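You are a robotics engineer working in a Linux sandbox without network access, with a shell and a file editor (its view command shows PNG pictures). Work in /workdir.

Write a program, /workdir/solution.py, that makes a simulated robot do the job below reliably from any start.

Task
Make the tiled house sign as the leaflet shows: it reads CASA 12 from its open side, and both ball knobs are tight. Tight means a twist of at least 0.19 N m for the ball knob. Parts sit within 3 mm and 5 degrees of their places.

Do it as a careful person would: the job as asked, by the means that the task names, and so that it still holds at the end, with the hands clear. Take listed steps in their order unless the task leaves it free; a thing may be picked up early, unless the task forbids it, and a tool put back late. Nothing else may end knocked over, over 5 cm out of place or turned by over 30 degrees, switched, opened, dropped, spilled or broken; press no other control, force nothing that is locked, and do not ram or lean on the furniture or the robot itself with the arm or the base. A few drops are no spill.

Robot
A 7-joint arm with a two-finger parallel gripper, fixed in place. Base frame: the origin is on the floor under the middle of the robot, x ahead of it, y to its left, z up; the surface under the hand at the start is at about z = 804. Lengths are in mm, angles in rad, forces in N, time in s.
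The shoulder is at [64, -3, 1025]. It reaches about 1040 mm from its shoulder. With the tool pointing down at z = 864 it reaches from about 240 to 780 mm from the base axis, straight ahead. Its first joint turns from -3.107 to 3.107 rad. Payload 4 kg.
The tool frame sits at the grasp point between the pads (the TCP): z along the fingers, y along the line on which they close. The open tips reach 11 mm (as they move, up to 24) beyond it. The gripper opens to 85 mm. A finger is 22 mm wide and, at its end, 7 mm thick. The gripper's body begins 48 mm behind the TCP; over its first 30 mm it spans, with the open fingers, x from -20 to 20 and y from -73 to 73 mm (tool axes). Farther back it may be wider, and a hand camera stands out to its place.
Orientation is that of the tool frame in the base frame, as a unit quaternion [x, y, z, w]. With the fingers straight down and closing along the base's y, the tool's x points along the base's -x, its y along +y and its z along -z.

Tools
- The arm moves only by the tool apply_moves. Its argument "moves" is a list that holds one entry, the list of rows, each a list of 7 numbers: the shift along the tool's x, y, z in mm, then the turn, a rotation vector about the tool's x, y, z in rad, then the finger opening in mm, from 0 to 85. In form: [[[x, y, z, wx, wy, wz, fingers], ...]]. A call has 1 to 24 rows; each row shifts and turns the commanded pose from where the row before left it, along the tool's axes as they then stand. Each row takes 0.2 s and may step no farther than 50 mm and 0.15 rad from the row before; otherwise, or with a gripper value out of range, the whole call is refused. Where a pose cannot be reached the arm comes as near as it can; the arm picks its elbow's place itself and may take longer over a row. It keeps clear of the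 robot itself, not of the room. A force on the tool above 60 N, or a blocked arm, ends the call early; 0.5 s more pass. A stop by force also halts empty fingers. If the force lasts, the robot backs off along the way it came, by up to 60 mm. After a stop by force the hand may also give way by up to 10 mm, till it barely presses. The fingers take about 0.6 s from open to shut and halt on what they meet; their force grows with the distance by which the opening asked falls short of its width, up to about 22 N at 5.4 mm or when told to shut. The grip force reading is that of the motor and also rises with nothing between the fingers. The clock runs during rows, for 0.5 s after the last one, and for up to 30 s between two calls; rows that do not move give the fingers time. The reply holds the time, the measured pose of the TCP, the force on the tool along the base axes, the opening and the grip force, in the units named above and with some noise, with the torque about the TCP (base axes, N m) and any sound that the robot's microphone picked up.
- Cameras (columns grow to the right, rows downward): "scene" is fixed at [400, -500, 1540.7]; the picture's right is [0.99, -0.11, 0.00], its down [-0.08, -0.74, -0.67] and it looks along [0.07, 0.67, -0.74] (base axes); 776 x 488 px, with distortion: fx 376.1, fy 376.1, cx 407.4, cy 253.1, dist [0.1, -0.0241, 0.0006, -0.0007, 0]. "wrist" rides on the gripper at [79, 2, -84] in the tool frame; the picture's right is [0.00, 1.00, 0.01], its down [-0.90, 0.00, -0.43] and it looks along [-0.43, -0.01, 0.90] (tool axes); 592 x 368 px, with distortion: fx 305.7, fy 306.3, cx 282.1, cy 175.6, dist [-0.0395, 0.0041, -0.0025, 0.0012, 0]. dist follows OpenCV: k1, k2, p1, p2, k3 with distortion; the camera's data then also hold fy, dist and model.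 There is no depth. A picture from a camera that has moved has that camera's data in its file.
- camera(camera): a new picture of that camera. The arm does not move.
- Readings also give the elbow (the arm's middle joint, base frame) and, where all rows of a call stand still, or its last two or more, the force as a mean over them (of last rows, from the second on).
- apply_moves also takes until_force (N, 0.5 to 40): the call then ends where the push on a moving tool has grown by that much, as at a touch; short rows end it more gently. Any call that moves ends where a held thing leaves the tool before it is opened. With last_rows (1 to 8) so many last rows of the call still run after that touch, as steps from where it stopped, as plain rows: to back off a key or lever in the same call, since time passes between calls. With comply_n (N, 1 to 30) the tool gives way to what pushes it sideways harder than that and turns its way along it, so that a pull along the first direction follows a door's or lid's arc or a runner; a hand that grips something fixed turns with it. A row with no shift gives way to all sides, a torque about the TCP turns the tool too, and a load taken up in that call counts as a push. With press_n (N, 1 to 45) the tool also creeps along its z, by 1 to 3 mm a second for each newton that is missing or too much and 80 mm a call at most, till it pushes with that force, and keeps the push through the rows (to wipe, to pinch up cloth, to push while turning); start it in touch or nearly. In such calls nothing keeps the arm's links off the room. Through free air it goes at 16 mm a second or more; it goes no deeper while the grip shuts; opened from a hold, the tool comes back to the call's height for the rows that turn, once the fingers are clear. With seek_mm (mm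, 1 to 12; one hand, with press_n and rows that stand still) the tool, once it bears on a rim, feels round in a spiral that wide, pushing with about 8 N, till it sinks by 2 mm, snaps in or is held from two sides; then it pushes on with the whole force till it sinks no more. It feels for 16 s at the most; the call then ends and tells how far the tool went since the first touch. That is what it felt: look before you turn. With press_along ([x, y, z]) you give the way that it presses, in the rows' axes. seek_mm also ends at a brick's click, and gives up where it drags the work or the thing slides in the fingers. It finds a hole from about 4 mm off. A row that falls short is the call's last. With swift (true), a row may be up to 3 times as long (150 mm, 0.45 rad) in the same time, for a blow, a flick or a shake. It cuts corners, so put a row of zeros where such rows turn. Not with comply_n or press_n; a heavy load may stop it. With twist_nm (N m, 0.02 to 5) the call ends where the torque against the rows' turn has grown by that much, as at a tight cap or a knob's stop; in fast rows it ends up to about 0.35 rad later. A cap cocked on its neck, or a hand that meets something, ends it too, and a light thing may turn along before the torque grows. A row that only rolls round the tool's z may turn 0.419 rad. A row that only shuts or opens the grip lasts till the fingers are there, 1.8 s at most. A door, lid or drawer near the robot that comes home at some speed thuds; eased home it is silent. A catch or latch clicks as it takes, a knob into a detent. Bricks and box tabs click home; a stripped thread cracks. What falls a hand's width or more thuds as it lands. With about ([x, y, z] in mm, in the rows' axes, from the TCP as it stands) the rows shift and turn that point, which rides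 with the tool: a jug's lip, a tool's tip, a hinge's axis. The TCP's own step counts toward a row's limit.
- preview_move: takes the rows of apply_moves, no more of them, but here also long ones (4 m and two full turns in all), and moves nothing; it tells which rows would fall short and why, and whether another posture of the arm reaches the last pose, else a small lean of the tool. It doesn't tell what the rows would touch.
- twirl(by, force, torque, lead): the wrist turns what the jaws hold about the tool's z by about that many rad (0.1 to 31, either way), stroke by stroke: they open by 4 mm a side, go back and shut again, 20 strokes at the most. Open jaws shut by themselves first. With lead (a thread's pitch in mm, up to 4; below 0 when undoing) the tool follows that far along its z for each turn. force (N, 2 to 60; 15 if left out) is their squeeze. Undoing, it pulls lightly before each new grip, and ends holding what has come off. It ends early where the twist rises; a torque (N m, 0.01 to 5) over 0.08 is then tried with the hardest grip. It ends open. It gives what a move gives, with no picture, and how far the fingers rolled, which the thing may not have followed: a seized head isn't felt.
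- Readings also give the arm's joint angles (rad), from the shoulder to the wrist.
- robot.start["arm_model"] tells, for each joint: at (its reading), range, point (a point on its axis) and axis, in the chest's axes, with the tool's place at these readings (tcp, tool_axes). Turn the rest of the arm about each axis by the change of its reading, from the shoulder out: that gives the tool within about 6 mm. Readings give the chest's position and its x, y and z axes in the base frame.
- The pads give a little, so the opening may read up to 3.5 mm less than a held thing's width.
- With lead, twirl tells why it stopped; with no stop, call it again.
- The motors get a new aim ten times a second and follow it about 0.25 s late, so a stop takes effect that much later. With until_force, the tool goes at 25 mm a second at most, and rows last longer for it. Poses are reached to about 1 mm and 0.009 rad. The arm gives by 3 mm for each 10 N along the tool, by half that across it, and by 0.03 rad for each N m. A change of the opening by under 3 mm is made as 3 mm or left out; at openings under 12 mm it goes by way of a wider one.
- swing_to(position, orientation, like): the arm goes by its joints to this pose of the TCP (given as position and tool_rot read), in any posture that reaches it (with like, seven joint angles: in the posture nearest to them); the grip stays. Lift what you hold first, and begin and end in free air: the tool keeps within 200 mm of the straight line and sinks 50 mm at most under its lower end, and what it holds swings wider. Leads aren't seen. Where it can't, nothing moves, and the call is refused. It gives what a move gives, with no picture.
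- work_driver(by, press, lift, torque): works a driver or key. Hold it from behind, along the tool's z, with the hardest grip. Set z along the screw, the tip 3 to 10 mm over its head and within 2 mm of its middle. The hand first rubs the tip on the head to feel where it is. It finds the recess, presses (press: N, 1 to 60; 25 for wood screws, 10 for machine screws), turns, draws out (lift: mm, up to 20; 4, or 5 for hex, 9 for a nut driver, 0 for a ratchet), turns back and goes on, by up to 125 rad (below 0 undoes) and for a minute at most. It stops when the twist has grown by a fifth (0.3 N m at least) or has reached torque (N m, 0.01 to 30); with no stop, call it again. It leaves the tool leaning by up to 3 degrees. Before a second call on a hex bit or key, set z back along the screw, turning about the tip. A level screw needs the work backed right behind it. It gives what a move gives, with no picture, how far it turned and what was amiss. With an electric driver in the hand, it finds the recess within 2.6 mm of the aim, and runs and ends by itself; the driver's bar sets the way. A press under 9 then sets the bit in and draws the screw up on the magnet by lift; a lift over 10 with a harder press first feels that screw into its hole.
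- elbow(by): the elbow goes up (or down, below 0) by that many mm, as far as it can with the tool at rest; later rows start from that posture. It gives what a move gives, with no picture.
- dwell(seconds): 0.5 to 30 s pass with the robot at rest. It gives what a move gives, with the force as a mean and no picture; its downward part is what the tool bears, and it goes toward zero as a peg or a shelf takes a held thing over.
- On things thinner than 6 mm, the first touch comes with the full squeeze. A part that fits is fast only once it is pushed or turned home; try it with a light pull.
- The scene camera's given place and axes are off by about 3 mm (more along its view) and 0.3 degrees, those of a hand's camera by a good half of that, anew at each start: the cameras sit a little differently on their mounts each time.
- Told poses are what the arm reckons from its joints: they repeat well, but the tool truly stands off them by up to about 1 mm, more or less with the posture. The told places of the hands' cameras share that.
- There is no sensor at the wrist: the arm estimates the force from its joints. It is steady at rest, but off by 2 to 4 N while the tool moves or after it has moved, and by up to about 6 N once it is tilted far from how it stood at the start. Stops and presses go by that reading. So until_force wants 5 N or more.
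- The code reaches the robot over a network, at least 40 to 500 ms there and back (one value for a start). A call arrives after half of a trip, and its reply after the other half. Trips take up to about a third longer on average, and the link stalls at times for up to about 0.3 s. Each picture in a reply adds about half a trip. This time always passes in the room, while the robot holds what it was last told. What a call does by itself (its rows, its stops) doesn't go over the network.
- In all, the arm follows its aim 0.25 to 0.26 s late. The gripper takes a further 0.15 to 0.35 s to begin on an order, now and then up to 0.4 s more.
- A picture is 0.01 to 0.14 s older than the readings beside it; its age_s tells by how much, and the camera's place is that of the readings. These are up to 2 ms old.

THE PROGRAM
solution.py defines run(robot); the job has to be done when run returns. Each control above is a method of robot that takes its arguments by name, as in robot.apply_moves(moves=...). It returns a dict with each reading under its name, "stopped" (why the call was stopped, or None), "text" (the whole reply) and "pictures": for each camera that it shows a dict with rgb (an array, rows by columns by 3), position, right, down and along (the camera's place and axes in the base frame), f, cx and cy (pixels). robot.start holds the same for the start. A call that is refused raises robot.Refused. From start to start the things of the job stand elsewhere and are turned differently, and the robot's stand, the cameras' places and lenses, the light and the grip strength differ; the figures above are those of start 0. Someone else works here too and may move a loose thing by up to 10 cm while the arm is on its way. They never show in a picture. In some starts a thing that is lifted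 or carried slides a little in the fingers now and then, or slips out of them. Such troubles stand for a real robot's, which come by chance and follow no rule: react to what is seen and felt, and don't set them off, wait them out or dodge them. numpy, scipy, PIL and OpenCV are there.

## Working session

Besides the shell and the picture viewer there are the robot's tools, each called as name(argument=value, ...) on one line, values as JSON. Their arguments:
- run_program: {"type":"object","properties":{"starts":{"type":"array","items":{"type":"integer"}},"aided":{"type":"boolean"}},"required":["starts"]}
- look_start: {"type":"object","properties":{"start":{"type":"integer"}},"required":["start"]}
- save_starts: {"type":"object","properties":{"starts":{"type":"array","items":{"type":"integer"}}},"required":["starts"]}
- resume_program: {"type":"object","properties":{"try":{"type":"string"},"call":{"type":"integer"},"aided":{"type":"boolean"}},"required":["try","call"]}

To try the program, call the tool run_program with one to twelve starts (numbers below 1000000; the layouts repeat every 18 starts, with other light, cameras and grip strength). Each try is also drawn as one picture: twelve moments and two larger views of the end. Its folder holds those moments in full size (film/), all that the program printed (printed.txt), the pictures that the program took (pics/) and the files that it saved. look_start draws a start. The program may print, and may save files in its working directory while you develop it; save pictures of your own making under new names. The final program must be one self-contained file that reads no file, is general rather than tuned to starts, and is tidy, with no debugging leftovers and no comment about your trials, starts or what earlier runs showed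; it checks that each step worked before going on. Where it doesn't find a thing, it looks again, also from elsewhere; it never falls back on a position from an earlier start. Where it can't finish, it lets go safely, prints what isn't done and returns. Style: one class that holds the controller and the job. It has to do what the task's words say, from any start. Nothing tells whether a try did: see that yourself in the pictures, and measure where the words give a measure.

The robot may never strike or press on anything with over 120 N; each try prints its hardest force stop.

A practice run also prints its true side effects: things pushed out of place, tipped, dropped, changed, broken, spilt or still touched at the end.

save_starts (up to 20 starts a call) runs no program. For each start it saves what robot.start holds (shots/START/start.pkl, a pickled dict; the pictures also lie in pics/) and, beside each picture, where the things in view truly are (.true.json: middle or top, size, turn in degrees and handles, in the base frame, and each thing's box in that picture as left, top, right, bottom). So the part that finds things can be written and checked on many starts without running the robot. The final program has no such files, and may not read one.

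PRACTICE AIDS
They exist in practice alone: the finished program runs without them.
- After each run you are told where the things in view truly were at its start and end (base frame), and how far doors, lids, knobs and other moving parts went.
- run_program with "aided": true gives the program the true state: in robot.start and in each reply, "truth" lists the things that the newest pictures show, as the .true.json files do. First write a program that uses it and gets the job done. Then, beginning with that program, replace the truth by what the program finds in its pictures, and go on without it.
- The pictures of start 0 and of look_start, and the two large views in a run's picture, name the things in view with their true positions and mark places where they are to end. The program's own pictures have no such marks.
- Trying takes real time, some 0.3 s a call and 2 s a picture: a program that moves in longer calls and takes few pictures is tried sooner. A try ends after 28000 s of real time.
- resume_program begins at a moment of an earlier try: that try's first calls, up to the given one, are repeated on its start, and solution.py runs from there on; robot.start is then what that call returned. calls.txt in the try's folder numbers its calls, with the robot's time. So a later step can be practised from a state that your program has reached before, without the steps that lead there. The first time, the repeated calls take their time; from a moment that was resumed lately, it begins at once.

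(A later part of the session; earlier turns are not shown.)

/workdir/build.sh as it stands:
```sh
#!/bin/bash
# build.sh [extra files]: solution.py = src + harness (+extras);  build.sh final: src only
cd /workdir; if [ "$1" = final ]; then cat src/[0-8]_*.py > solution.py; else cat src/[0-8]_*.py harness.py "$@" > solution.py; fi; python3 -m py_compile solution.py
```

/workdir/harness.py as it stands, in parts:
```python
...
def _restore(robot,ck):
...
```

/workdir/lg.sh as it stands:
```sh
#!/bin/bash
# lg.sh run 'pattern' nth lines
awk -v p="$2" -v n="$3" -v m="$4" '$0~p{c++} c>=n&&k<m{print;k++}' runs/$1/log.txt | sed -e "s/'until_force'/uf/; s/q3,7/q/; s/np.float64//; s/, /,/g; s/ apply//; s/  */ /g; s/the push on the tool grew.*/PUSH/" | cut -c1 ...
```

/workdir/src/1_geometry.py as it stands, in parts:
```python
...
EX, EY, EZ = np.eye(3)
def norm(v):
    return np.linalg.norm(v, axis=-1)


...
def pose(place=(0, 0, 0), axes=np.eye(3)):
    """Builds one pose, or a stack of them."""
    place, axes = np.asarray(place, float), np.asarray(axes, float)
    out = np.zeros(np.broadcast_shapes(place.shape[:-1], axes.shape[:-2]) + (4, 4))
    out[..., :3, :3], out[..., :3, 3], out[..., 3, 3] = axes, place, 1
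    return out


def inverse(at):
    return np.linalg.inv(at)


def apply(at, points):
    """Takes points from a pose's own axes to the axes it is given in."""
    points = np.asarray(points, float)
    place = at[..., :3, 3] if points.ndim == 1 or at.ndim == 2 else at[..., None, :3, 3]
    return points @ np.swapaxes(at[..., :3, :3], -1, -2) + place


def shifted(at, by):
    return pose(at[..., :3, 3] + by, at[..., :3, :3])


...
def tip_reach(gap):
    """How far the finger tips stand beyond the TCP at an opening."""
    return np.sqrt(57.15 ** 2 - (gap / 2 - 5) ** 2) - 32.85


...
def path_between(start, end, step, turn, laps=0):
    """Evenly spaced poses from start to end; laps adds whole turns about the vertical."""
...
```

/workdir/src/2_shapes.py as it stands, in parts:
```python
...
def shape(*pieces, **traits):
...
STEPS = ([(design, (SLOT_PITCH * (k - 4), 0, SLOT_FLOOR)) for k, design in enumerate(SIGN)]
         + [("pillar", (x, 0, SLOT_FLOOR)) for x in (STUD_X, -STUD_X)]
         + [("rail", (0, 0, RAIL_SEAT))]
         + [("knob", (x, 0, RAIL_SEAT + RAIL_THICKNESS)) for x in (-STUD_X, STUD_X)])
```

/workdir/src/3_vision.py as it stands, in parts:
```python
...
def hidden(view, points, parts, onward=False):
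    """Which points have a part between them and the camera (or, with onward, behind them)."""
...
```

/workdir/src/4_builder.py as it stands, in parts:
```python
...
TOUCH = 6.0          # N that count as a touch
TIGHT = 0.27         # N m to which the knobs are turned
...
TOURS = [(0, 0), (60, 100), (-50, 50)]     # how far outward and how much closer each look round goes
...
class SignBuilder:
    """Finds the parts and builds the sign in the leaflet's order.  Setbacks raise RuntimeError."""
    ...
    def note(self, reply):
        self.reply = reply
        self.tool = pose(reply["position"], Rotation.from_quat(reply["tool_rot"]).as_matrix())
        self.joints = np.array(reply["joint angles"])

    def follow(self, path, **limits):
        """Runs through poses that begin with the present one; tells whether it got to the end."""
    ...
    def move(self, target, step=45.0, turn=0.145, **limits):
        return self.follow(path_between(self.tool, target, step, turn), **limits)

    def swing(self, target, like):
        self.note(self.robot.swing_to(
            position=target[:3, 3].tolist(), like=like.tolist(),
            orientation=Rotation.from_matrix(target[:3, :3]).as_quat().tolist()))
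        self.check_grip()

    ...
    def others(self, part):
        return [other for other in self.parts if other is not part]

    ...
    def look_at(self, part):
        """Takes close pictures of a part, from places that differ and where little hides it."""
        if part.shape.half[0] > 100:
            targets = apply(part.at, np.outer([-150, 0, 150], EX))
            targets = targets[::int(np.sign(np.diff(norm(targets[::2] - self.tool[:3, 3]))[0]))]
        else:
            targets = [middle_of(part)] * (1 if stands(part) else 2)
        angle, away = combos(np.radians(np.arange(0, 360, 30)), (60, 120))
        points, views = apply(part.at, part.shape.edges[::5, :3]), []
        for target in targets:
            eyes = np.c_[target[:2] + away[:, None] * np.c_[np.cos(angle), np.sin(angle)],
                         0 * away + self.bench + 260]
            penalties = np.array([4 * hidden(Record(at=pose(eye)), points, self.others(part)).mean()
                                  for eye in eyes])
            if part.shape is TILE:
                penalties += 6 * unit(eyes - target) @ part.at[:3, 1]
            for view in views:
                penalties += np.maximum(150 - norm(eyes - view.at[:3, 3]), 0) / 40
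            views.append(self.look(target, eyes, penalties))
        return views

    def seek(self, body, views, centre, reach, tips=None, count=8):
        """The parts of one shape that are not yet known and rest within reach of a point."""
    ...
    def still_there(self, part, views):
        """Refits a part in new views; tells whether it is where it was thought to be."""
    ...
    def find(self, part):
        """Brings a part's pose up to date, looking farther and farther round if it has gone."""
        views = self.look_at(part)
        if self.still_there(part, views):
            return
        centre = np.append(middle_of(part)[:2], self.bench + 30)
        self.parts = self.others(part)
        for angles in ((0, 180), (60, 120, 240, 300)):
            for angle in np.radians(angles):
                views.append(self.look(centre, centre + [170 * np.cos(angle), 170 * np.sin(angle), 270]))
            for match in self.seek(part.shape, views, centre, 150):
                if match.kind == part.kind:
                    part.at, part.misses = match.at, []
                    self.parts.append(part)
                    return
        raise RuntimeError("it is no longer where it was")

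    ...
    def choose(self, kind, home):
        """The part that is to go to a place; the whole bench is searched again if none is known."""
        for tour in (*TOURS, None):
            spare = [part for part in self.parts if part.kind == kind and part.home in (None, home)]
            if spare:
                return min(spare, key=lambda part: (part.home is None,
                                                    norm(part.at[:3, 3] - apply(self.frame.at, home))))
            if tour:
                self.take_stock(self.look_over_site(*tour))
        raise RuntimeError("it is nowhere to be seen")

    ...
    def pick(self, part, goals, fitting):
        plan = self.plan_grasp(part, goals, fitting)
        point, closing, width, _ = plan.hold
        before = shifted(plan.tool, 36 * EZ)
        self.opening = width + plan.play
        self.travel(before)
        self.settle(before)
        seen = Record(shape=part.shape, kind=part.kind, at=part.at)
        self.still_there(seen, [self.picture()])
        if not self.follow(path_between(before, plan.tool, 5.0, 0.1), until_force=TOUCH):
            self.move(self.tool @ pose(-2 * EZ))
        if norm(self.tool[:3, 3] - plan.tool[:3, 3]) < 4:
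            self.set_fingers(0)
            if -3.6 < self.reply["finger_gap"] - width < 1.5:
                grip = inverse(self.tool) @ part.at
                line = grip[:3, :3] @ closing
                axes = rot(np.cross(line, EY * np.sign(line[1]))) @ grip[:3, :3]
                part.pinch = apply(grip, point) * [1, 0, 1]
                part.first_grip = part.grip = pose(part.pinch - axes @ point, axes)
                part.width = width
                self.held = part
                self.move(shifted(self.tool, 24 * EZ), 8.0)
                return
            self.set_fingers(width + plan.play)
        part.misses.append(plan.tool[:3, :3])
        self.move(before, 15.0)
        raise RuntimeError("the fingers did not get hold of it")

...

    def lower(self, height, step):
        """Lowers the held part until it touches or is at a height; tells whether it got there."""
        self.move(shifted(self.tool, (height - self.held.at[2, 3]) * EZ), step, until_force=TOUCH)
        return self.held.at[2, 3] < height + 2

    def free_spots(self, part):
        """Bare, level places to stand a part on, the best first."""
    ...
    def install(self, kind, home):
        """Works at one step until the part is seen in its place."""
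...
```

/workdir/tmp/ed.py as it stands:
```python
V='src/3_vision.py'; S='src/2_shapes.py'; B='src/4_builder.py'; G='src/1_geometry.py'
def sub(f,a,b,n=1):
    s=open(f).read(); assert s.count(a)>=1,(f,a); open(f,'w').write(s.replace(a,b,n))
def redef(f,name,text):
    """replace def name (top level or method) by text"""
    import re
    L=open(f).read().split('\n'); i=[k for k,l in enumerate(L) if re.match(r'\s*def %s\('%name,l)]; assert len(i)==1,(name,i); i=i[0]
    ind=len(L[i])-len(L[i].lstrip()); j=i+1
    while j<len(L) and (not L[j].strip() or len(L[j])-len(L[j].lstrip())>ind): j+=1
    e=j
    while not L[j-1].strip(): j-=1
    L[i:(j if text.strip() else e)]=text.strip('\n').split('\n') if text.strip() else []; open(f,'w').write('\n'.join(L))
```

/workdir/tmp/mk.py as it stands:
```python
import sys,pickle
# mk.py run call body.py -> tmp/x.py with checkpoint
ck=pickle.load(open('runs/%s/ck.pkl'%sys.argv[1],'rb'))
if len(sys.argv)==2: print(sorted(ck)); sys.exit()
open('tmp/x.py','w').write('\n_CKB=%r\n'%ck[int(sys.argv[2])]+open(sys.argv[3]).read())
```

resume_program(try="015_start0", call=578, aided=true)

```text
start 0: the program ran to its end; ended at 2049 s after 760 calls; force stops 0; side effects: none; picture: runs/018_start0/film.png
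truly, at the start (base frame, mm): sign frame middle [596.0, 167.0, 854.0], turned -83.0 degrees; letter s tile middle [443.0, 562.0, 850.0], turned 113.0 degrees; lemon tile middle [593.0, -281.0, 850.0], turned -80.0 degrees; number one tile middle [569.0, -159.0, 850.0], turned -80.0 degrees; letter a tile middle [614.0, -233.0, 850.0], turned -85.0 degrees; flower tile middle [519.0, 510.0, 850.0], turned -81.0 degrees; pillar middle [333.0, 508.0, 850.0], turned -15.0 degrees; letter a tile middle [413.0, 511.0, 850.0], turned 104.0 degrees; number two tile middle [483.0, 566.0, 850.0], turned -99.0 degrees; lemon tile middle [495.0, 439.0, 850.0], turned 96.0 degrees; letter c tile middle [499.0, -178.0, 850.0], turned 107.0 degrees; pillar middle [443.0, -210.0, 850.0], turned -154.0 degrees; top rail middle [416.0, 124.0, 839.0], turned 96.0 degrees; ball knob middle [402.0, 425.0, 825.0], turned 51.0 degrees; ball knob middle [432.0, -171.0, 825.0], turned -72.0 degrees; left tile rack middle [428.0, 501.0, 819.0], turned -84.0 degrees
truly, at the end (base frame, mm): sign frame middle [596.0, 167.0, 854.0], turned -83.0 degrees; letter s tile middle [591.0, 205.0, 848.0], turned -83.0 degrees; lemon tile middle [615.0, 12.0, 848.0], turned -83.0 degrees; number one tile middle [606.0, 90.0, 848.0], turned -83.0 degrees; letter a tile middle [596.0, 167.0, 848.0], turned -83.0 degrees; flower tile middle [601.0, 129.0, 848.0], turned -83.0 degrees; pillar middle [572.0, 361.0, 848.0], turned -14.0 degrees; letter a tile middle [586.0, 245.0, 848.0], turned -83.0 degrees; number two tile middle [611.0, 52.0, 848.0], turned -83.0 degrees; lemon tile middle [577.0, 322.0, 848.0], turned -83.0 degrees; letter c tile middle [582.0, 283.0, 848.0], turned -83.0 degrees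; pillar middle [621.0, -28.0, 848.0], turned 110.0 degrees; top rail middle [596.0, 167.0, 908.0], turned 97.0 degrees; ball knob middle [402.0, 425.0, 825.0], turned 51.0 degrees; ball knob middle [432.0, -171.0, 825.0], turned -72.0 degrees; left tile rack middle [428.0, 501.0, 819.0], turned -84.0 degrees
rail: the fingers did not get hold of it
rail: it is no longer where it was
rail: it is nowhere to be seen
rail: it is nowhere to be seen
rail: it is nowhere to be seen
rail: it is nowhere to be seen
rail: it is nowhere to be seen
rail: it is nowhere to be seen
rail: it is nowhere to be seen
```

```bash
cd /workdir && cat > lq.sh <<'E'
#!/bin/bash
# lq.sh run pattern nth lines : short log
./lg.sh $1 "$2" $3 2000 400 | grep -v -E '^> (still|plan|seek|release|pick)|^< (still|insert)' | awk '!/^ #/ || /uf|seek|stopp|reach|twirl|PIC|REFU/' | sed -E "s/'press_along.*\}//; s/: the force on the tool ch.*//; s/mean force: [^ ]*//; s/ Mz [^ ]*//; s/^ #[0-9]+ PIC/PIC/" | awk '/^PIC/{printf "p%s ",$2;next}{print}' | cut -c1-${5:-170} | head -$4
E
chmod +x lq.sh; ./lq.sh 018_start0 '> install' 1 36
```

```text
> install rail (0,0,82.5) call 0
> find rail call 0
p0 p1 p2  fit rail 0.76 [-0. 0.29 -0.06] [ -3.8 -10.2 0.5]
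< find 0.5s [416.58 123. 817.27] tilt 3.0 in frame [ 20.7 -183.64 13.13]
< plan_grasp 0.0s ((1.3),16,'tilt',2)
p3  fit rail 0.74 [ 0.13 -0.59 0.12] [-0. 0.3 3.1]
 #15 854.7 8 {uf: 6.0} [416.9,122.0,844.4] F [0.0,2.4,-1.6] gap 36.3 q 0.148 -1.604 stopped in row 8
! pick RuntimeError('the fingers did not get hold of it')
> find rail call 17
p4 p5 p6  fit rail 0.86 [ 0.07 -0.1 0.12] [ 1.1 -0.7 0.2]
< find 0.5s [416.66 122.93 817.39] tilt 2.9 in frame [ 20.78 -183.57 13.26]
< plan_grasp 0.0s ((1.7),16,'tilt',3)
p7  fit rail 0.67 [ 0.45 -3.06 0.24] [-0.1 0.5 1.7]
 #33 878.0 8 {uf: 6.0} [416.6,123.9,839.1] F [1.9,-0.3,-1.0] gap 35.6 q -0.356 0.969
> insert rail call 35
p8 p9  hand rail 0.72 [-0.01 0.2 -0.51] [-6.2 1.6 3.7] foot [-0.02 0.18 -0.51]
 fit frame 0.78 [-0.11 0.01 -0.02] [ 0. 0. -0.2]
 #46 892.0 5 {uf: 6.0} [596.1,165.6,929.9] F [0.0,2.1,-4.0] gap 20.1 q -0.393 1.203
 #47 895.4 14 {uf: 6.0} [596.0,166.2,909.4] F [-0.1,1.6,-4.7] gap 20.1 q -0.387 1.194
 #48 896.2 1 {uf: 6.0} [596.1,166.3,909.5] F [-0.3,2.0,-4.7] gap 20.1 q -0.387 1.194
> find rail call 50
p10 p11 p12  fit rail 0.51 [ 0.39 0.66 -0.83] [-5. 5.4 -0.4]
p13 p14 < seek 2.9s []
p15 p16 p17 p18 < seek 5.0s []
! find RuntimeError('it is no longer where it was')
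p19 p20 p21 p22 p23 p24 p25 p26 p27 p28 < seek 6.3s []
p29 p30 p31 p32 p33 p34 p35 p36 p37 p38 < seek 6.5s []
p39 p40 p41 p42 p43 p44 p45 p46 p47 p48 < seek 5.2s []
p49 p50 p51 p52 p53 p54 p55 p56 p57 p58 < seek 6.2s []
p59 p60 p61 p62 p63 p64 p65 p66 p67 p68 < seek 6.2s []
p69 p70 p71 p72 p73 p74 p75 p76 p77 p78 < seek 5.7s []
p79 p80 p81 p82 p83 p84 p85 p86 p87 p88 < seek 6.3s []
p89 p90 p91 p92 p93 p94 p95 p96 p97 p98 < seek 5.9s []
p99 p100 p101 p102 p103 p104 p105 p106 p107 p108 < seek 4.7s []
p109 p110 p111 p112 p113 p114 p115 p116 p117 p118 < seek 5.8s []
p119 p120 p121 p122 p123 p124 p125 p126 p127 p128 < seek 5.9s []
```

```bash
cd /workdir && python3 - <<'E'
exec(open('tmp/ed.py').read())
sub(B,'''    def swing(self''','''    def feel(self, target, step):
        """Goes toward a pose until the hand touches; a stop is tried again, since the force is noisy."""
        for attempt in range(4):
            start = self.tool
            if self.move(target, 1.5 if attempt == 1 else step, until_force=TOUCH):
                return
            if attempt and norm((self.tool - start)[:3, 3]) < 1.5:
                return

    def swing(self''')
sub(B,'''        if not self.follow(path_between(before, plan.tool, 5.0, 0.1), until_force=TOUCH):
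            self.move(self.tool @ pose(-2 * EZ))
        if norm(self.tool[:3, 3] - plan.tool[:3, 3]) < 4:
''','''        self.feel(shifted(self.tool, -36 * EZ), 5.0)
        if self.reply["stopped"]:
            self.move(shifted(self.tool, 1.5 * EZ))
        if apply(inverse(self.tool) @ part.at, point)[2] < tip_reach(width):
''')
redef(B,'lower','''
    def lower(self, height, step):
        """Lowers the held part until it touches or is at a height; tells whether it got there."""
        self.feel(shifted(self.tool, (height - self.held.at[2, 3]) * EZ), step)
        return self.held.at[2, 3] < height + 2
''')
sub(B,'''            penalties = np.array([4 * hidden(Record(at=pose(eye)), points, self.others(part)).mean()
                                  for eye in eyes])
''','''            penalties = np.array([[hidden(Record(at=pose(eye)), points, near, onward).mean()
                                   for onward in (False, True)] for eye in eyes]) @ [4.0, 2.0]
''')
sub(B,'''        points, views = apply(part.at, part.shape.edges[::5, :3]), []
''','''        points = apply(part.at, part.shape.edges[::len(part.shape.edges) // 30, :3])
        near, views = [other for other in self.others(part) if other is not self.held], []
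''')
sub(B,'''            for match in self.seek(part.shape, views, centre, 150):
''','''            if self.still_there(part, views):
                return self.parts.append(part)
            for match in self.seek(part.shape, views, centre, 150):
''')
sub(B,'for tour in (*TOURS, None):','for tour in (*TOURS[:1], None):')
E
./build.sh tmp/x.py
```

```text
(no output)
```

resume_program(try="015_start0", call=578, aided=true)

```text
start 0: the program ran to its end; ended at 1456 s after 197 calls; force stops 0; side effects: none; picture: runs/019_start0/film.png
truly, at the start (base frame, mm): sign frame middle [596.0, 167.0, 854.0], turned -83.0 degrees; letter s tile middle [443.0, 562.0, 850.0], turned 113.0 degrees; lemon tile middle [593.0, -281.0, 850.0], turned -80.0 degrees; number one tile middle [569.0, -159.0, 850.0], turned -80.0 degrees; letter a tile middle [614.0, -233.0, 850.0], turned -85.0 degrees; flower tile middle [519.0, 510.0, 850.0], turned -81.0 degrees; pillar middle [333.0, 508.0, 850.0], turned -15.0 degrees; letter a tile middle [413.0, 511.0, 850.0], turned 104.0 degrees; number two tile middle [483.0, 566.0, 850.0], turned -99.0 degrees; lemon tile middle [495.0, 439.0, 850.0], turned 96.0 degrees; letter c tile middle [499.0, -178.0, 850.0], turned 107.0 degrees; pillar middle [443.0, -210.0, 850.0], turned -154.0 degrees; top rail middle [416.0, 124.0, 839.0], turned 96.0 degrees; ball knob middle [402.0, 425.0, 825.0], turned 51.0 degrees; ball knob middle [432.0, -171.0, 825.0], turned -72.0 degrees; left tile rack middle [428.0, 501.0, 819.0], turned -84.0 degrees
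truly, at the end (base frame, mm): sign frame middle [596.0, 167.0, 854.0], turned -83.0 degrees; letter s tile middle [591.0, 205.0, 848.0], turned -83.0 degrees; lemon tile middle [615.0, 12.0, 848.0], turned -83.0 degrees; number one tile middle [606.0, 90.0, 848.0], turned -83.0 degrees; letter a tile middle [596.0, 167.0, 848.0], turned -83.0 degrees; flower tile middle [601.0, 129.0, 848.0], turned -83.0 degrees; pillar middle [572.0, 361.0, 848.0], turned -13.0 degrees; letter a tile middle [586.0, 245.0, 848.0], turned -83.0 degrees; number two tile middle [611.0, 51.0, 848.0], turned -83.0 degrees; lemon tile middle [577.0, 322.0, 848.0], turned -83.0 degrees; letter c tile middle [582.0, 283.0, 848.0], turned -83.0 degrees; pillar middle [621.0, -28.0, 848.0], turned 110.0 degrees; top rail middle [596.0, 167.0, 908.0], turned 97.0 degrees; ball knob middle [572.0, 362.0, 911.0], turned -24.0 degrees; ball knob middle [620.0, -27.0, 911.0], turned 162.0 degrees; sign leaflet middle [759.0, 146.0, 937.0], turned -84.0 degrees
```

```bash
cd /workdir && ./lq.sh 019_start0 '> insert' 1 70 260
```

```text
> insert rail call 17
p4 p5  hand rail 0.70 [-0.47 -0.11 1.32] [ 7.3 30.7 2.5] foot [-0.55 -0.09 1.32]
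 fit frame 0.78 [-0.24 -0.08 -0.01] [ 0. -0. -0.2]
 #28 869.1 5 {uf: 6.0} [596.4,165.2,928.7] F [0.0,1.9,-6.8] gap 20.1 q 0.168 -1.552
 #29 872.8 15 {uf: 6.0} [596.5,164.6,910.3] F [1.1,0.5,-2.2] gap 20.1 q 0.166 -1.541 stopped in row 15
 #30 874.2 2 {uf: 6.0} [596.5,164.5,910.3] F [0.9,0.9,-2.6] gap 20.1 q 0.164 -1.539 stopped in row 2
 #31 883.3 2 {'press_n': 4.0,'seek_mm': 3.0, [595.4,165.1,907.8] F [1.8,1.5,-2.8] gap 20.1 q 0.161 -1.525  the tool went since the first touch: [-1.4,0.3,-2.7] stopped in row 2: it sank and bears again,or is held from two sides; the commanded pose is now the m
> find_frame_again call 33
> find frame call 33
p6 p7 p8  fit frame 0.72 [ 0.03 0.08 -0.49] [ 0. -0.3 -0.2]
< find 0.4s [596.26 166.46 803.64] tilt 0.0 in frame [-0. -0. 0.]
> find rail call 43
p9 p10 p11  fit rail 0.76 [-0.52 -0.01 -0.19] [-2.2 -6.7 -0. ]
< find 0.6s [595.77 166.62 885.94] tilt 0.4 in frame [-0.23 -0.47 82.29]
< install 3.1s True
> install knob (-196.0,0,87.5) call 52
> find knob call 52
p12 p13  fit knob 0.81 [ 0.03 -0.22 -0.29] [-13.4 -16.5 4. ]
< find 0.3s [387.09 435.71 823.62] tilt 87.1 in frame [-293.14 -174.12 19.98]
> stand_up knob call 58
< plan_grasp 1.0s ((3.3),16,'tilt',17)
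p14  fit knob 0.76 [-0.11 0.54 -0.04] [-0. -0. -0.7]
 #65 926.9 8 {uf: 6.0} [407.1,417.2,839.5] F [-0.5,0.5,-2.7] gap 42.5 q -0.119 1.6
p15 p16  hand knob 0.65 [-0.01 -0.08 -0.41] [ 5.1 22.6 -0.1] foot [-0.55 0.04 -0.45]
 #82 947.3 5 {uf: 6.0} [570.3,303.6,922.7] F [0.2,2.2,0.5] gap 26.4 q 0.435 0.548
 #83 948.5 3 {uf: 6.0} [570.3,303.4,920.5] F [-1.4,2.3,4.7] gap 26.4 q 0.435 0.545
> find knob call 85
p17 p18  fit knob 0.73 [0.12 0.17 0.51] [ 8.5 -12.2 0.2]
< find 0.4s [580.88 293.26 891.65] tilt 0.9 in frame [-127.73 0.48 88.01]
< plan_grasp 0.4s ((0.7),16,'tilt',1)
p19  fit knob 0.74 [ 0.47 0.54 -0.02] [-0. -0. -7.6]
 #98 970.8 8 {uf: 6.0} [580.2,292.9,926.4] F [-1.6,1.9,-1.0] gap 41.5 q -0.223 2.176
> insert knob call 100
p20 p21  hand knob 0.76 [-0.07 -0.04 1.09] [ 0.3 13.5 -0. ] foot [-0.41 -0.03 1.09]
 fit frame 0.81 [-0.21 -0.13 0.06] [ 0.2 -0.2 -1.5]
 #112 987.6 5 {uf: 6.0} [571.9,361.3,942.2] F [-0.2,0.7,-3.5] gap 24.8 q 0.26 0.051
> screw_on knob call 112
 #113 990.1 8 {uf: 5.0} [572.1,361.7,933.0] F [-0.3,1.2,-3.2] gap 24.8 q 0.258 0.052 stopped in row 8
 #114 1052.9 twirl {'by': 31.0,'force': 15.0,'torque': 0.27,'lead': 1.0} [572.0,361.3,930.9] F [-2.0,1.6,-0.2] gap 38.1 q 0.529 -2.81  fingers rolled: 15.533 strokes: 6
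 #115 1125.0 twirl {'by': 31.0,'force': 15.0,'torque': 0.27,'lead': 1.0} [572.0,361.3,928.9] F [0.7,0.5,-2.8] gap 38.1 q 0.499 -2.82  fingers rolled: 15.708 strokes: 6
 #116 1174.2 twirl {'by': 31.0,'force': 15.0,'torque': 0.27,'lead': 1.0} [571.3,361.0,928.8] F [1.3,3.1,-2.4] gap 38.1 q -0.065 -0.344  fingers rolled: 6.51 strokes: 5 stopped: the twist at the wrist rose to the torque asked for
> find knob call 117
p22 p23  fit knob 0.74 [-0.4 0.02 0.38] [ 4.8 -11.4 -0.4]
< find 0.4s [571.81 361.09 891.53] tilt 0.7 in frame [-196.16 -0.09 87.88]
< install 3.9s True
> install knob (196.0,0,87.5) call 124
> find knob call 124
p24 p25  fit knob 0.82 [-0.01 -0.16 -0.41] [-3.4 10.6 0.5]
< find 0.3s [ 450.56 -166.06 823.65] tilt 87.3 in frame [ 311.85 -185.86 20. ]
> stand_up knob call 130
< plan_grasp 0.9s ((3.1),16,'tilt',7)
p26  fit knob 0.70 [-0.59 0.23 0.04] [-0. 0. -8.5]
 #136 1203.5 8 {uf: 6.0} [425.6,-174.8,837.6] F [-1.2,2.7,-1.3] gap 41.5 q 0.103 0.695
p27 p28  hand knob 0.73 [0.06 0.17 0.7 ] [ 6.2 10.9 -0.1] foot [-0.21 0.32 0.65]
 #153 1226.7 5 {uf: 6.0} [605.2,29.7,921.7] F [-0.7,0.8,2.6] gap 26.4 q -0.15 -0.117
 #154 1228.1 4 {uf: 6.0} [605.2,29.7,918.6] F [-1.3,2.3,5.4] gap 26.4 q -0.148 -0.127
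> find knob call 156
p29 p30  fit knob 0.77 [-1.18 -0.03 0.62] [ 8.3 -13.1 -0.1]
< find 0.4s [613.67 20.78 891.76] tilt 0.9 in frame [146.71 -0.81 88.12]
< plan_grasp 0.4s ((0.6),16,'tilt',1)
p31  fit knob 0.59 [ 1.46 0.32 -0.01] [-0. 0. 0.]
 #170 1251.0 8 {uf: 6.0} [613.4,20.2,926.6] F [0.4,0.0,0.9] gap 41.5 q -0.11 -1.038
> insert knob call 172
p32 p33  hand knob 0.77 [-0.03 0.28 0.59] [ 3.1 17.7 -0. ] foot [-0.48 0.36 0.6 ]
 fit frame 0.84 [0.1 0.26 0.05] [-0.2 -0.1 -0.6]
 #184 1265.7 5 {uf: 6.0} [621.0,-28.1,943.2] F [0.8,-0.6,-1.8] gap 25.7 q -0.297 -0.131
> screw_on knob call 184
 #185 1268.4 8 {uf: 5.0} [620.8,-27.8,932.7] F [0.8,0.5,-1.1] gap 25.7 q -0.295 -0.134 stopped in row 8
 #186 1331.3 twirl {'by': 31.0,'force': 15.0,'torque': 0.27,'lead': 1.0} [620.2,-27.8,931.8] F [-0.2,1.8,-1.1] gap 38.4 q 0.738 -2.957  fingers rolled: 15.882 strokes: 6
 #187 1390.5 twirl {'by': 31.0,'force': 15.0,'torque': 0.27,'lead': 1.0} [621.1,-28.4,930.5] F [1.1,1.0,-1.9] gap 38.1 q 0.763 -2.946  fingers rolled: 12.566 strokes: 5
```

View /workdir/runs/019_start0/film.png

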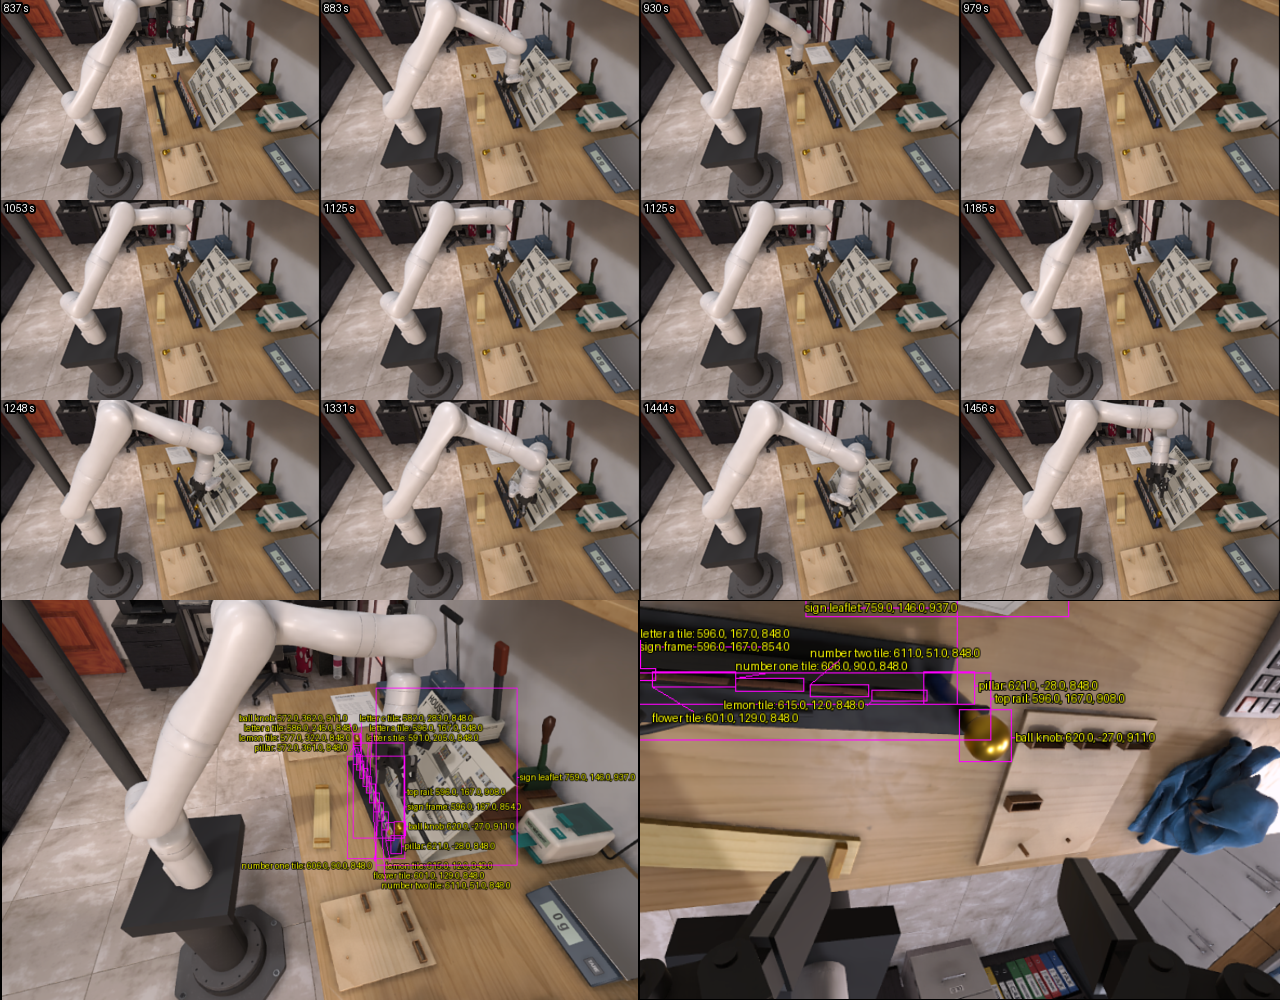

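```bash
cd /workdir && cp -r src tmp/src_v2; grep -n twirl runs/019_start0/calls.txt; grep twirl runs/019_start0/log.txt | tail -1 | cut -c80-; cat > tmp/x2.py <<'E'

def _main(robot):
    r=robot.start
    def go(a,g,tag,n=1,**k):
        r=robot.apply_moves(moves=[[[0,0,0,0,0,a/n,g]]*n+[[0,0,0,0,0,0,g]]*2],**k); s=r['stopped']; x=[l for l in r['text'].split('\n') if 'sound' in l or 'hear' in l]; m=r['moment'][2]
        r=robot.dwell(seconds=0.5); print(tag,r['joint angles'][6],m,r['moment'][2],r['finger_gap'],s and s[:30] or '',*x); return r
    r=go(0,38,'open'); print([k for k in r]); go(0,0,'shut')
    for k in range(6): go(0.04,0,'t')
    go(0,38,'open'); go(0,0,'shut')
    for k in range(5): go(0.12,0,'t',2)
    go(0,38,'open'); go(0,0,'shut')
    for k in range(8): go(-0.04,0,'back')
    go(0,38,'open')
    for k in range(3): go(0.1,38,'free')
    for k in range(3): go(-0.1,38,'free-')
E
./build.sh tmp/x2.py
```

```text
692:692 1052.9 s twirl
693:693 1125.0 s twirl
694:694 1174.2 s twirl
764:764 1331.3 s twirl
765:765 1390.5 s twirl
766:766 1444.4 s twirl
620.0, -28.5, 930.1] F [-0.3, 0.8, -0.6] Mz -0.15 gap 38.1 q3,7 0.499 -1.906 mean force: [-0.5, 0.99, -0.75] fingers rolled: 8.587 strokes: 5 stopped: the twist at the wrist rose to the torque asked for
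```

resume_program(try="019_start0", call=694, aided=true)

```text
start 0: the program ran to its end; ended at 1074 s after 64 calls; force stops 0; side effects: none; picture: runs/020_start0/film.png
truly, at the start (base frame, mm): sign frame middle [596.0, 167.0, 854.0], turned -83.0 degrees; letter s tile middle [443.0, 562.0, 850.0], turned 113.0 degrees; lemon tile middle [593.0, -281.0, 850.0], turned -80.0 degrees; number one tile middle [569.0, -159.0, 850.0], turned -80.0 degrees; letter a tile middle [614.0, -233.0, 850.0], turned -85.0 degrees; flower tile middle [519.0, 510.0, 850.0], turned -81.0 degrees; pillar middle [333.0, 508.0, 850.0], turned -15.0 degrees; letter a tile middle [413.0, 511.0, 850.0], turned 104.0 degrees; number two tile middle [483.0, 566.0, 850.0], turned -99.0 degrees; lemon tile middle [495.0, 439.0, 850.0], turned 96.0 degrees; letter c tile middle [499.0, -178.0, 850.0], turned 107.0 degrees; pillar middle [443.0, -210.0, 850.0], turned -154.0 degrees; top rail middle [416.0, 124.0, 839.0], turned 96.0 degrees; ball knob middle [402.0, 425.0, 825.0], turned 51.0 degrees; ball knob middle [432.0, -171.0, 825.0], turned -72.0 degrees; left tile rack middle [428.0, 501.0, 819.0], turned -84.0 degrees
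truly, at the end (base frame, mm): sign frame middle [596.0, 167.0, 854.0], turned -83.0 degrees; letter s tile middle [591.0, 205.0, 848.0], turned -83.0 degrees; lemon tile middle [615.0, 12.0, 848.0], turned -83.0 degrees; number one tile middle [606.0, 90.0, 848.0], turned -83.0 degrees; letter a tile middle [596.0, 167.0, 848.0], turned -83.0 degrees; flower tile middle [601.0, 129.0, 848.0], turned -83.0 degrees; pillar middle [572.0, 361.0, 848.0], turned -13.0 degrees; letter a tile middle [586.0, 245.0, 848.0], turned -83.0 degrees; number two tile middle [611.0, 51.0, 848.0], turned -83.0 degrees; lemon tile middle [577.0, 322.0, 848.0], turned -83.0 degrees; letter c tile middle [582.0, 283.0, 848.0], turned -83.0 degrees; pillar middle [621.0, -28.0, 848.0], turned 110.0 degrees; top rail middle [596.0, 167.0, 908.0], turned 97.0 degrees; ball knob middle [580.0, 293.0, 911.0], turned 113.0 degrees; ball knob middle [432.0, -171.0, 825.0], turned -72.0 degrees; left tile rack middle [428.0, 501.0, 819.0], turned -84.0 degrees
open 0.04 -0.05 -0.05 38.1 
['stopped', 'text', 'time_s', 'position', 'tool_rot', 'wrist_force', 'mean force', 'moment', 'finger_gap', 'grip_force', 'joint angles', 'elbow', 'chest position', 'chest axes', 'truth', 'pictures']
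shut 0.04 -0.05 -0.05 0.0 
t 0.0 -0.07 -0.07 0.0 
t -0.033 -0.16 -0.16 0.0 
t -0.068 -0.09 -0.09 0.0 
t -0.105 -0.1 -0.11 0.0 
t -0.143 -0.22 -0.22 0.0 
t -0.18 -0.17 -0.17 0.0 
open -0.18 -0.17 -0.17 38.1 
shut -0.18 -0.16 -0.17 0.0 
t -0.297 -0.29 -0.28 0.0 
t -0.401 -0.21 -0.22 0.0 
t -0.511 -0.2 -0.2 0.0 
t -0.63 -0.33 -0.33 0.0 
t -0.737 -0.16 -0.16 0.0 
open -0.737 -0.17 -0.17 38.1 
shut -0.737 -0.16 -0.17 0.0 
back -0.705 -0.13 -0.13 0.0 
back -0.668 -0.28 -0.28 0.0 
back -0.632 -0.24 -0.24 0.0 
back -0.599 -0.38 -0.37 0.0 
back -0.56 -0.22 -0.22 0.0 
back -0.524 -0.11 -0.11 0.0 
back -0.487 -0.1 -0.1 0.0 
back -0.45 -0.18 -0.19 0.0 
open -0.45 -0.19 -0.19 38.1 
free -0.541 -0.2 -0.2 38.1 
free -0.634 -0.13 -0.14 38.1 
free -0.724 -0.12 -0.11 38.1 
free- -0.634 -0.31 -0.32 38.1 
free- -0.546 -0.09 -0.09 38.1 
free- -0.452 -0.36 -0.36 38.1
```

```bash
cd /workdir; cat > tmp/b2.py <<'E'
def _screw(self, part):
    robot=self.robot
    self.move(shifted(self.tool, -10 * EZ), 1.3, until_force=TOUCH - 1)
    self.held = None
    for _ in range(8):
        self.note(self.robot.twirl(by=31.0, force=15.0, torque=TIGHT, lead=1.0))
        if self.reply["stopped"]: break
    def go(a,g,tag,n=1,**k):
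        r=robot.apply_moves(moves=[[[0,0,0,0,0,a/n,g]]*n+[[0,0,0,0,0,0,g]]*2],**k); s=r['stopped']; x=[l for l in r['text'].split('\n') if 'sound' in l or 'hear' in l]
        print(tag,r['joint angles'][6],r['moment'][2],r['finger_gap'],s and s[:30] or '',*x,end=' | '); return r
    for a in (0.03,0.06,0.1,0.1,0.2,0.2,0.4,0.8,-0.06,-0.2,-0.4,0.4,0.4):
        go(0,0,'shut'); go(a,0,'t%.2f'%a,max(1,int(abs(a)/.05))); go(0,38,'open'); go(-a,38,'back',3); print()
    raise KeyError
def _main(robot):
    SignBuilder.screw_on=_screw
    b=_restore(robot,_CKB)
    try:
      for kind,home in STEPS[-3:]: b.install(kind,home)
    except KeyError: pass
E
python3 tmp/mk.py 015_start0 578 tmp/b2.py && ./build.sh tmp/x.py
```

```text
(no output)
```

resume_program(try="015_start0", call=578, aided=true)

```text
start 0: the program ran to its end; ended at 1233 s after 153 calls; force stops 0; side effects: none; picture: runs/021_start0/film.png
truly, at the start (base frame, mm): sign frame middle [596.0, 167.0, 854.0], turned -83.0 degrees; letter s tile middle [443.0, 562.0, 850.0], turned 113.0 degrees; lemon tile middle [593.0, -281.0, 850.0], turned -80.0 degrees; number one tile middle [569.0, -159.0, 850.0], turned -80.0 degrees; letter a tile middle [614.0, -233.0, 850.0], turned -85.0 degrees; flower tile middle [519.0, 510.0, 850.0], turned -81.0 degrees; pillar middle [333.0, 508.0, 850.0], turned -15.0 degrees; letter a tile middle [413.0, 511.0, 850.0], turned 104.0 degrees; number two tile middle [483.0, 566.0, 850.0], turned -99.0 degrees; lemon tile middle [495.0, 439.0, 850.0], turned 96.0 degrees; letter c tile middle [499.0, -178.0, 850.0], turned 107.0 degrees; pillar middle [443.0, -210.0, 850.0], turned -154.0 degrees; top rail middle [416.0, 124.0, 839.0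], turned 96.0 degrees; ball knob middle [402.0, 425.0, 825.0], turned 51.0 degrees; ball knob middle [432.0, -171.0, 825.0], turned -72.0 degrees; left tile rack middle [428.0, 501.0, 819.0], turned -84.0 degrees
truly, at the end (base frame, mm): sign frame middle [596.0, 167.0, 854.0], turned -83.0 degrees; letter s tile middle [591.0, 205.0, 848.0], turned -83.0 degrees; lemon tile middle [615.0, 12.0, 848.0], turned -83.0 degrees; number one tile middle [606.0, 90.0, 848.0], turned -83.0 degrees; letter a tile middle [596.0, 167.0, 848.0], turned -83.0 degrees; flower tile middle [601.0, 129.0, 848.0], turned -83.0 degrees; pillar middle [572.0, 362.0, 848.0], turned -14.0 degrees; letter a tile middle [586.0, 245.0, 848.0], turned -83.0 degrees; number two tile middle [611.0, 52.0, 848.0], turned -83.0 degrees; lemon tile middle [577.0, 322.0, 848.0], turned -83.0 degrees; letter c tile middle [582.0, 283.0, 848.0], turned -83.0 degrees; pillar middle [621.0, -27.0, 848.0], turned 110.0 degrees; top rail middle [597.0, 168.0, 908.0], turned 97.0 degrees; ball knob middle [572.0, 362.0, 911.0], turned -79.0 degrees; ball knob middle [432.0, -171.0, 825.0], turned -72.0 degrees; left tile rack middle [428.0, 501.0, 819.0], turned -84.0 degrees
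shut -0.311 -0.26 25.1  | t0.03 -0.333 0.1 25.1  | open -0.342 -0.17 38.1  | back -0.314 -0.2 38.1  | 
shut -0.316 -0.27 25.1  | t0.06 -0.36 -0.05 25.7  | open -0.368 -0.27 38.1  | back -0.316 -0.17 38.1  | 
shut -0.316 -0.25 25.1  | t0.10 -0.398 0.07 25.7  | open -0.407 -0.2 38.4  | back -0.312 -0.18 38.4  | 
shut -0.312 -0.22 25.1  | t0.10 -0.396 0.0 25.7  | open -0.405 -0.13 38.4  | back -0.311 -0.12 38.4  | 
shut -0.311 -0.1 25.1  | t0.20 -0.487 0.04 25.7  | open -0.494 -0.06 38.4  | back -0.311 -0.29 38.4  | 
shut -0.309 -0.24 25.1  | t0.20 -0.487 0.05 25.7  | open -0.496 -0.11 38.4  | back -0.312 -0.29 38.4  | 
shut -0.312 -0.36 25.1  | t0.40 -0.674 -0.06 25.7  | open -0.674 -0.16 38.4  | back -0.314 -0.26 38.4  | 
shut -0.314 -0.34 25.1  | t0.80 -1.033 -0.16 25.7  | open -1.044 -0.17 38.4  | back -0.48 -0.11 38.4  | 
shut -0.48 -0.15 24.8  | t-0.06 -0.435 -0.24 25.1  | open -0.426 0.0 38.1  | back -0.482 -0.29 38.1  | 
shut -0.482 -0.25 24.8  | t-0.20 -0.3 -0.24 25.1  | open -0.291 -0.1 38.1  | back -0.478 0.05 38.1  | 
shut -0.476 0.11 25.7  | t-0.40 -0.108 -0.18 24.8  | open -0.108 -0.16 38.1  | back -0.483 -0.09 38.1  | 
shut -0.483 -0.11 25.7  | t0.40 -0.84 -0.04 25.1  | open -0.848 -0.12 38.1  | back -0.478 -0.35 38.1  | 
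shut -0.478 -0.33 25.7  | t0.40 -0.841 0.09 24.8  | open -0.841 -0.08 38.1  | back -0.485 -0.19 38.1  |
```

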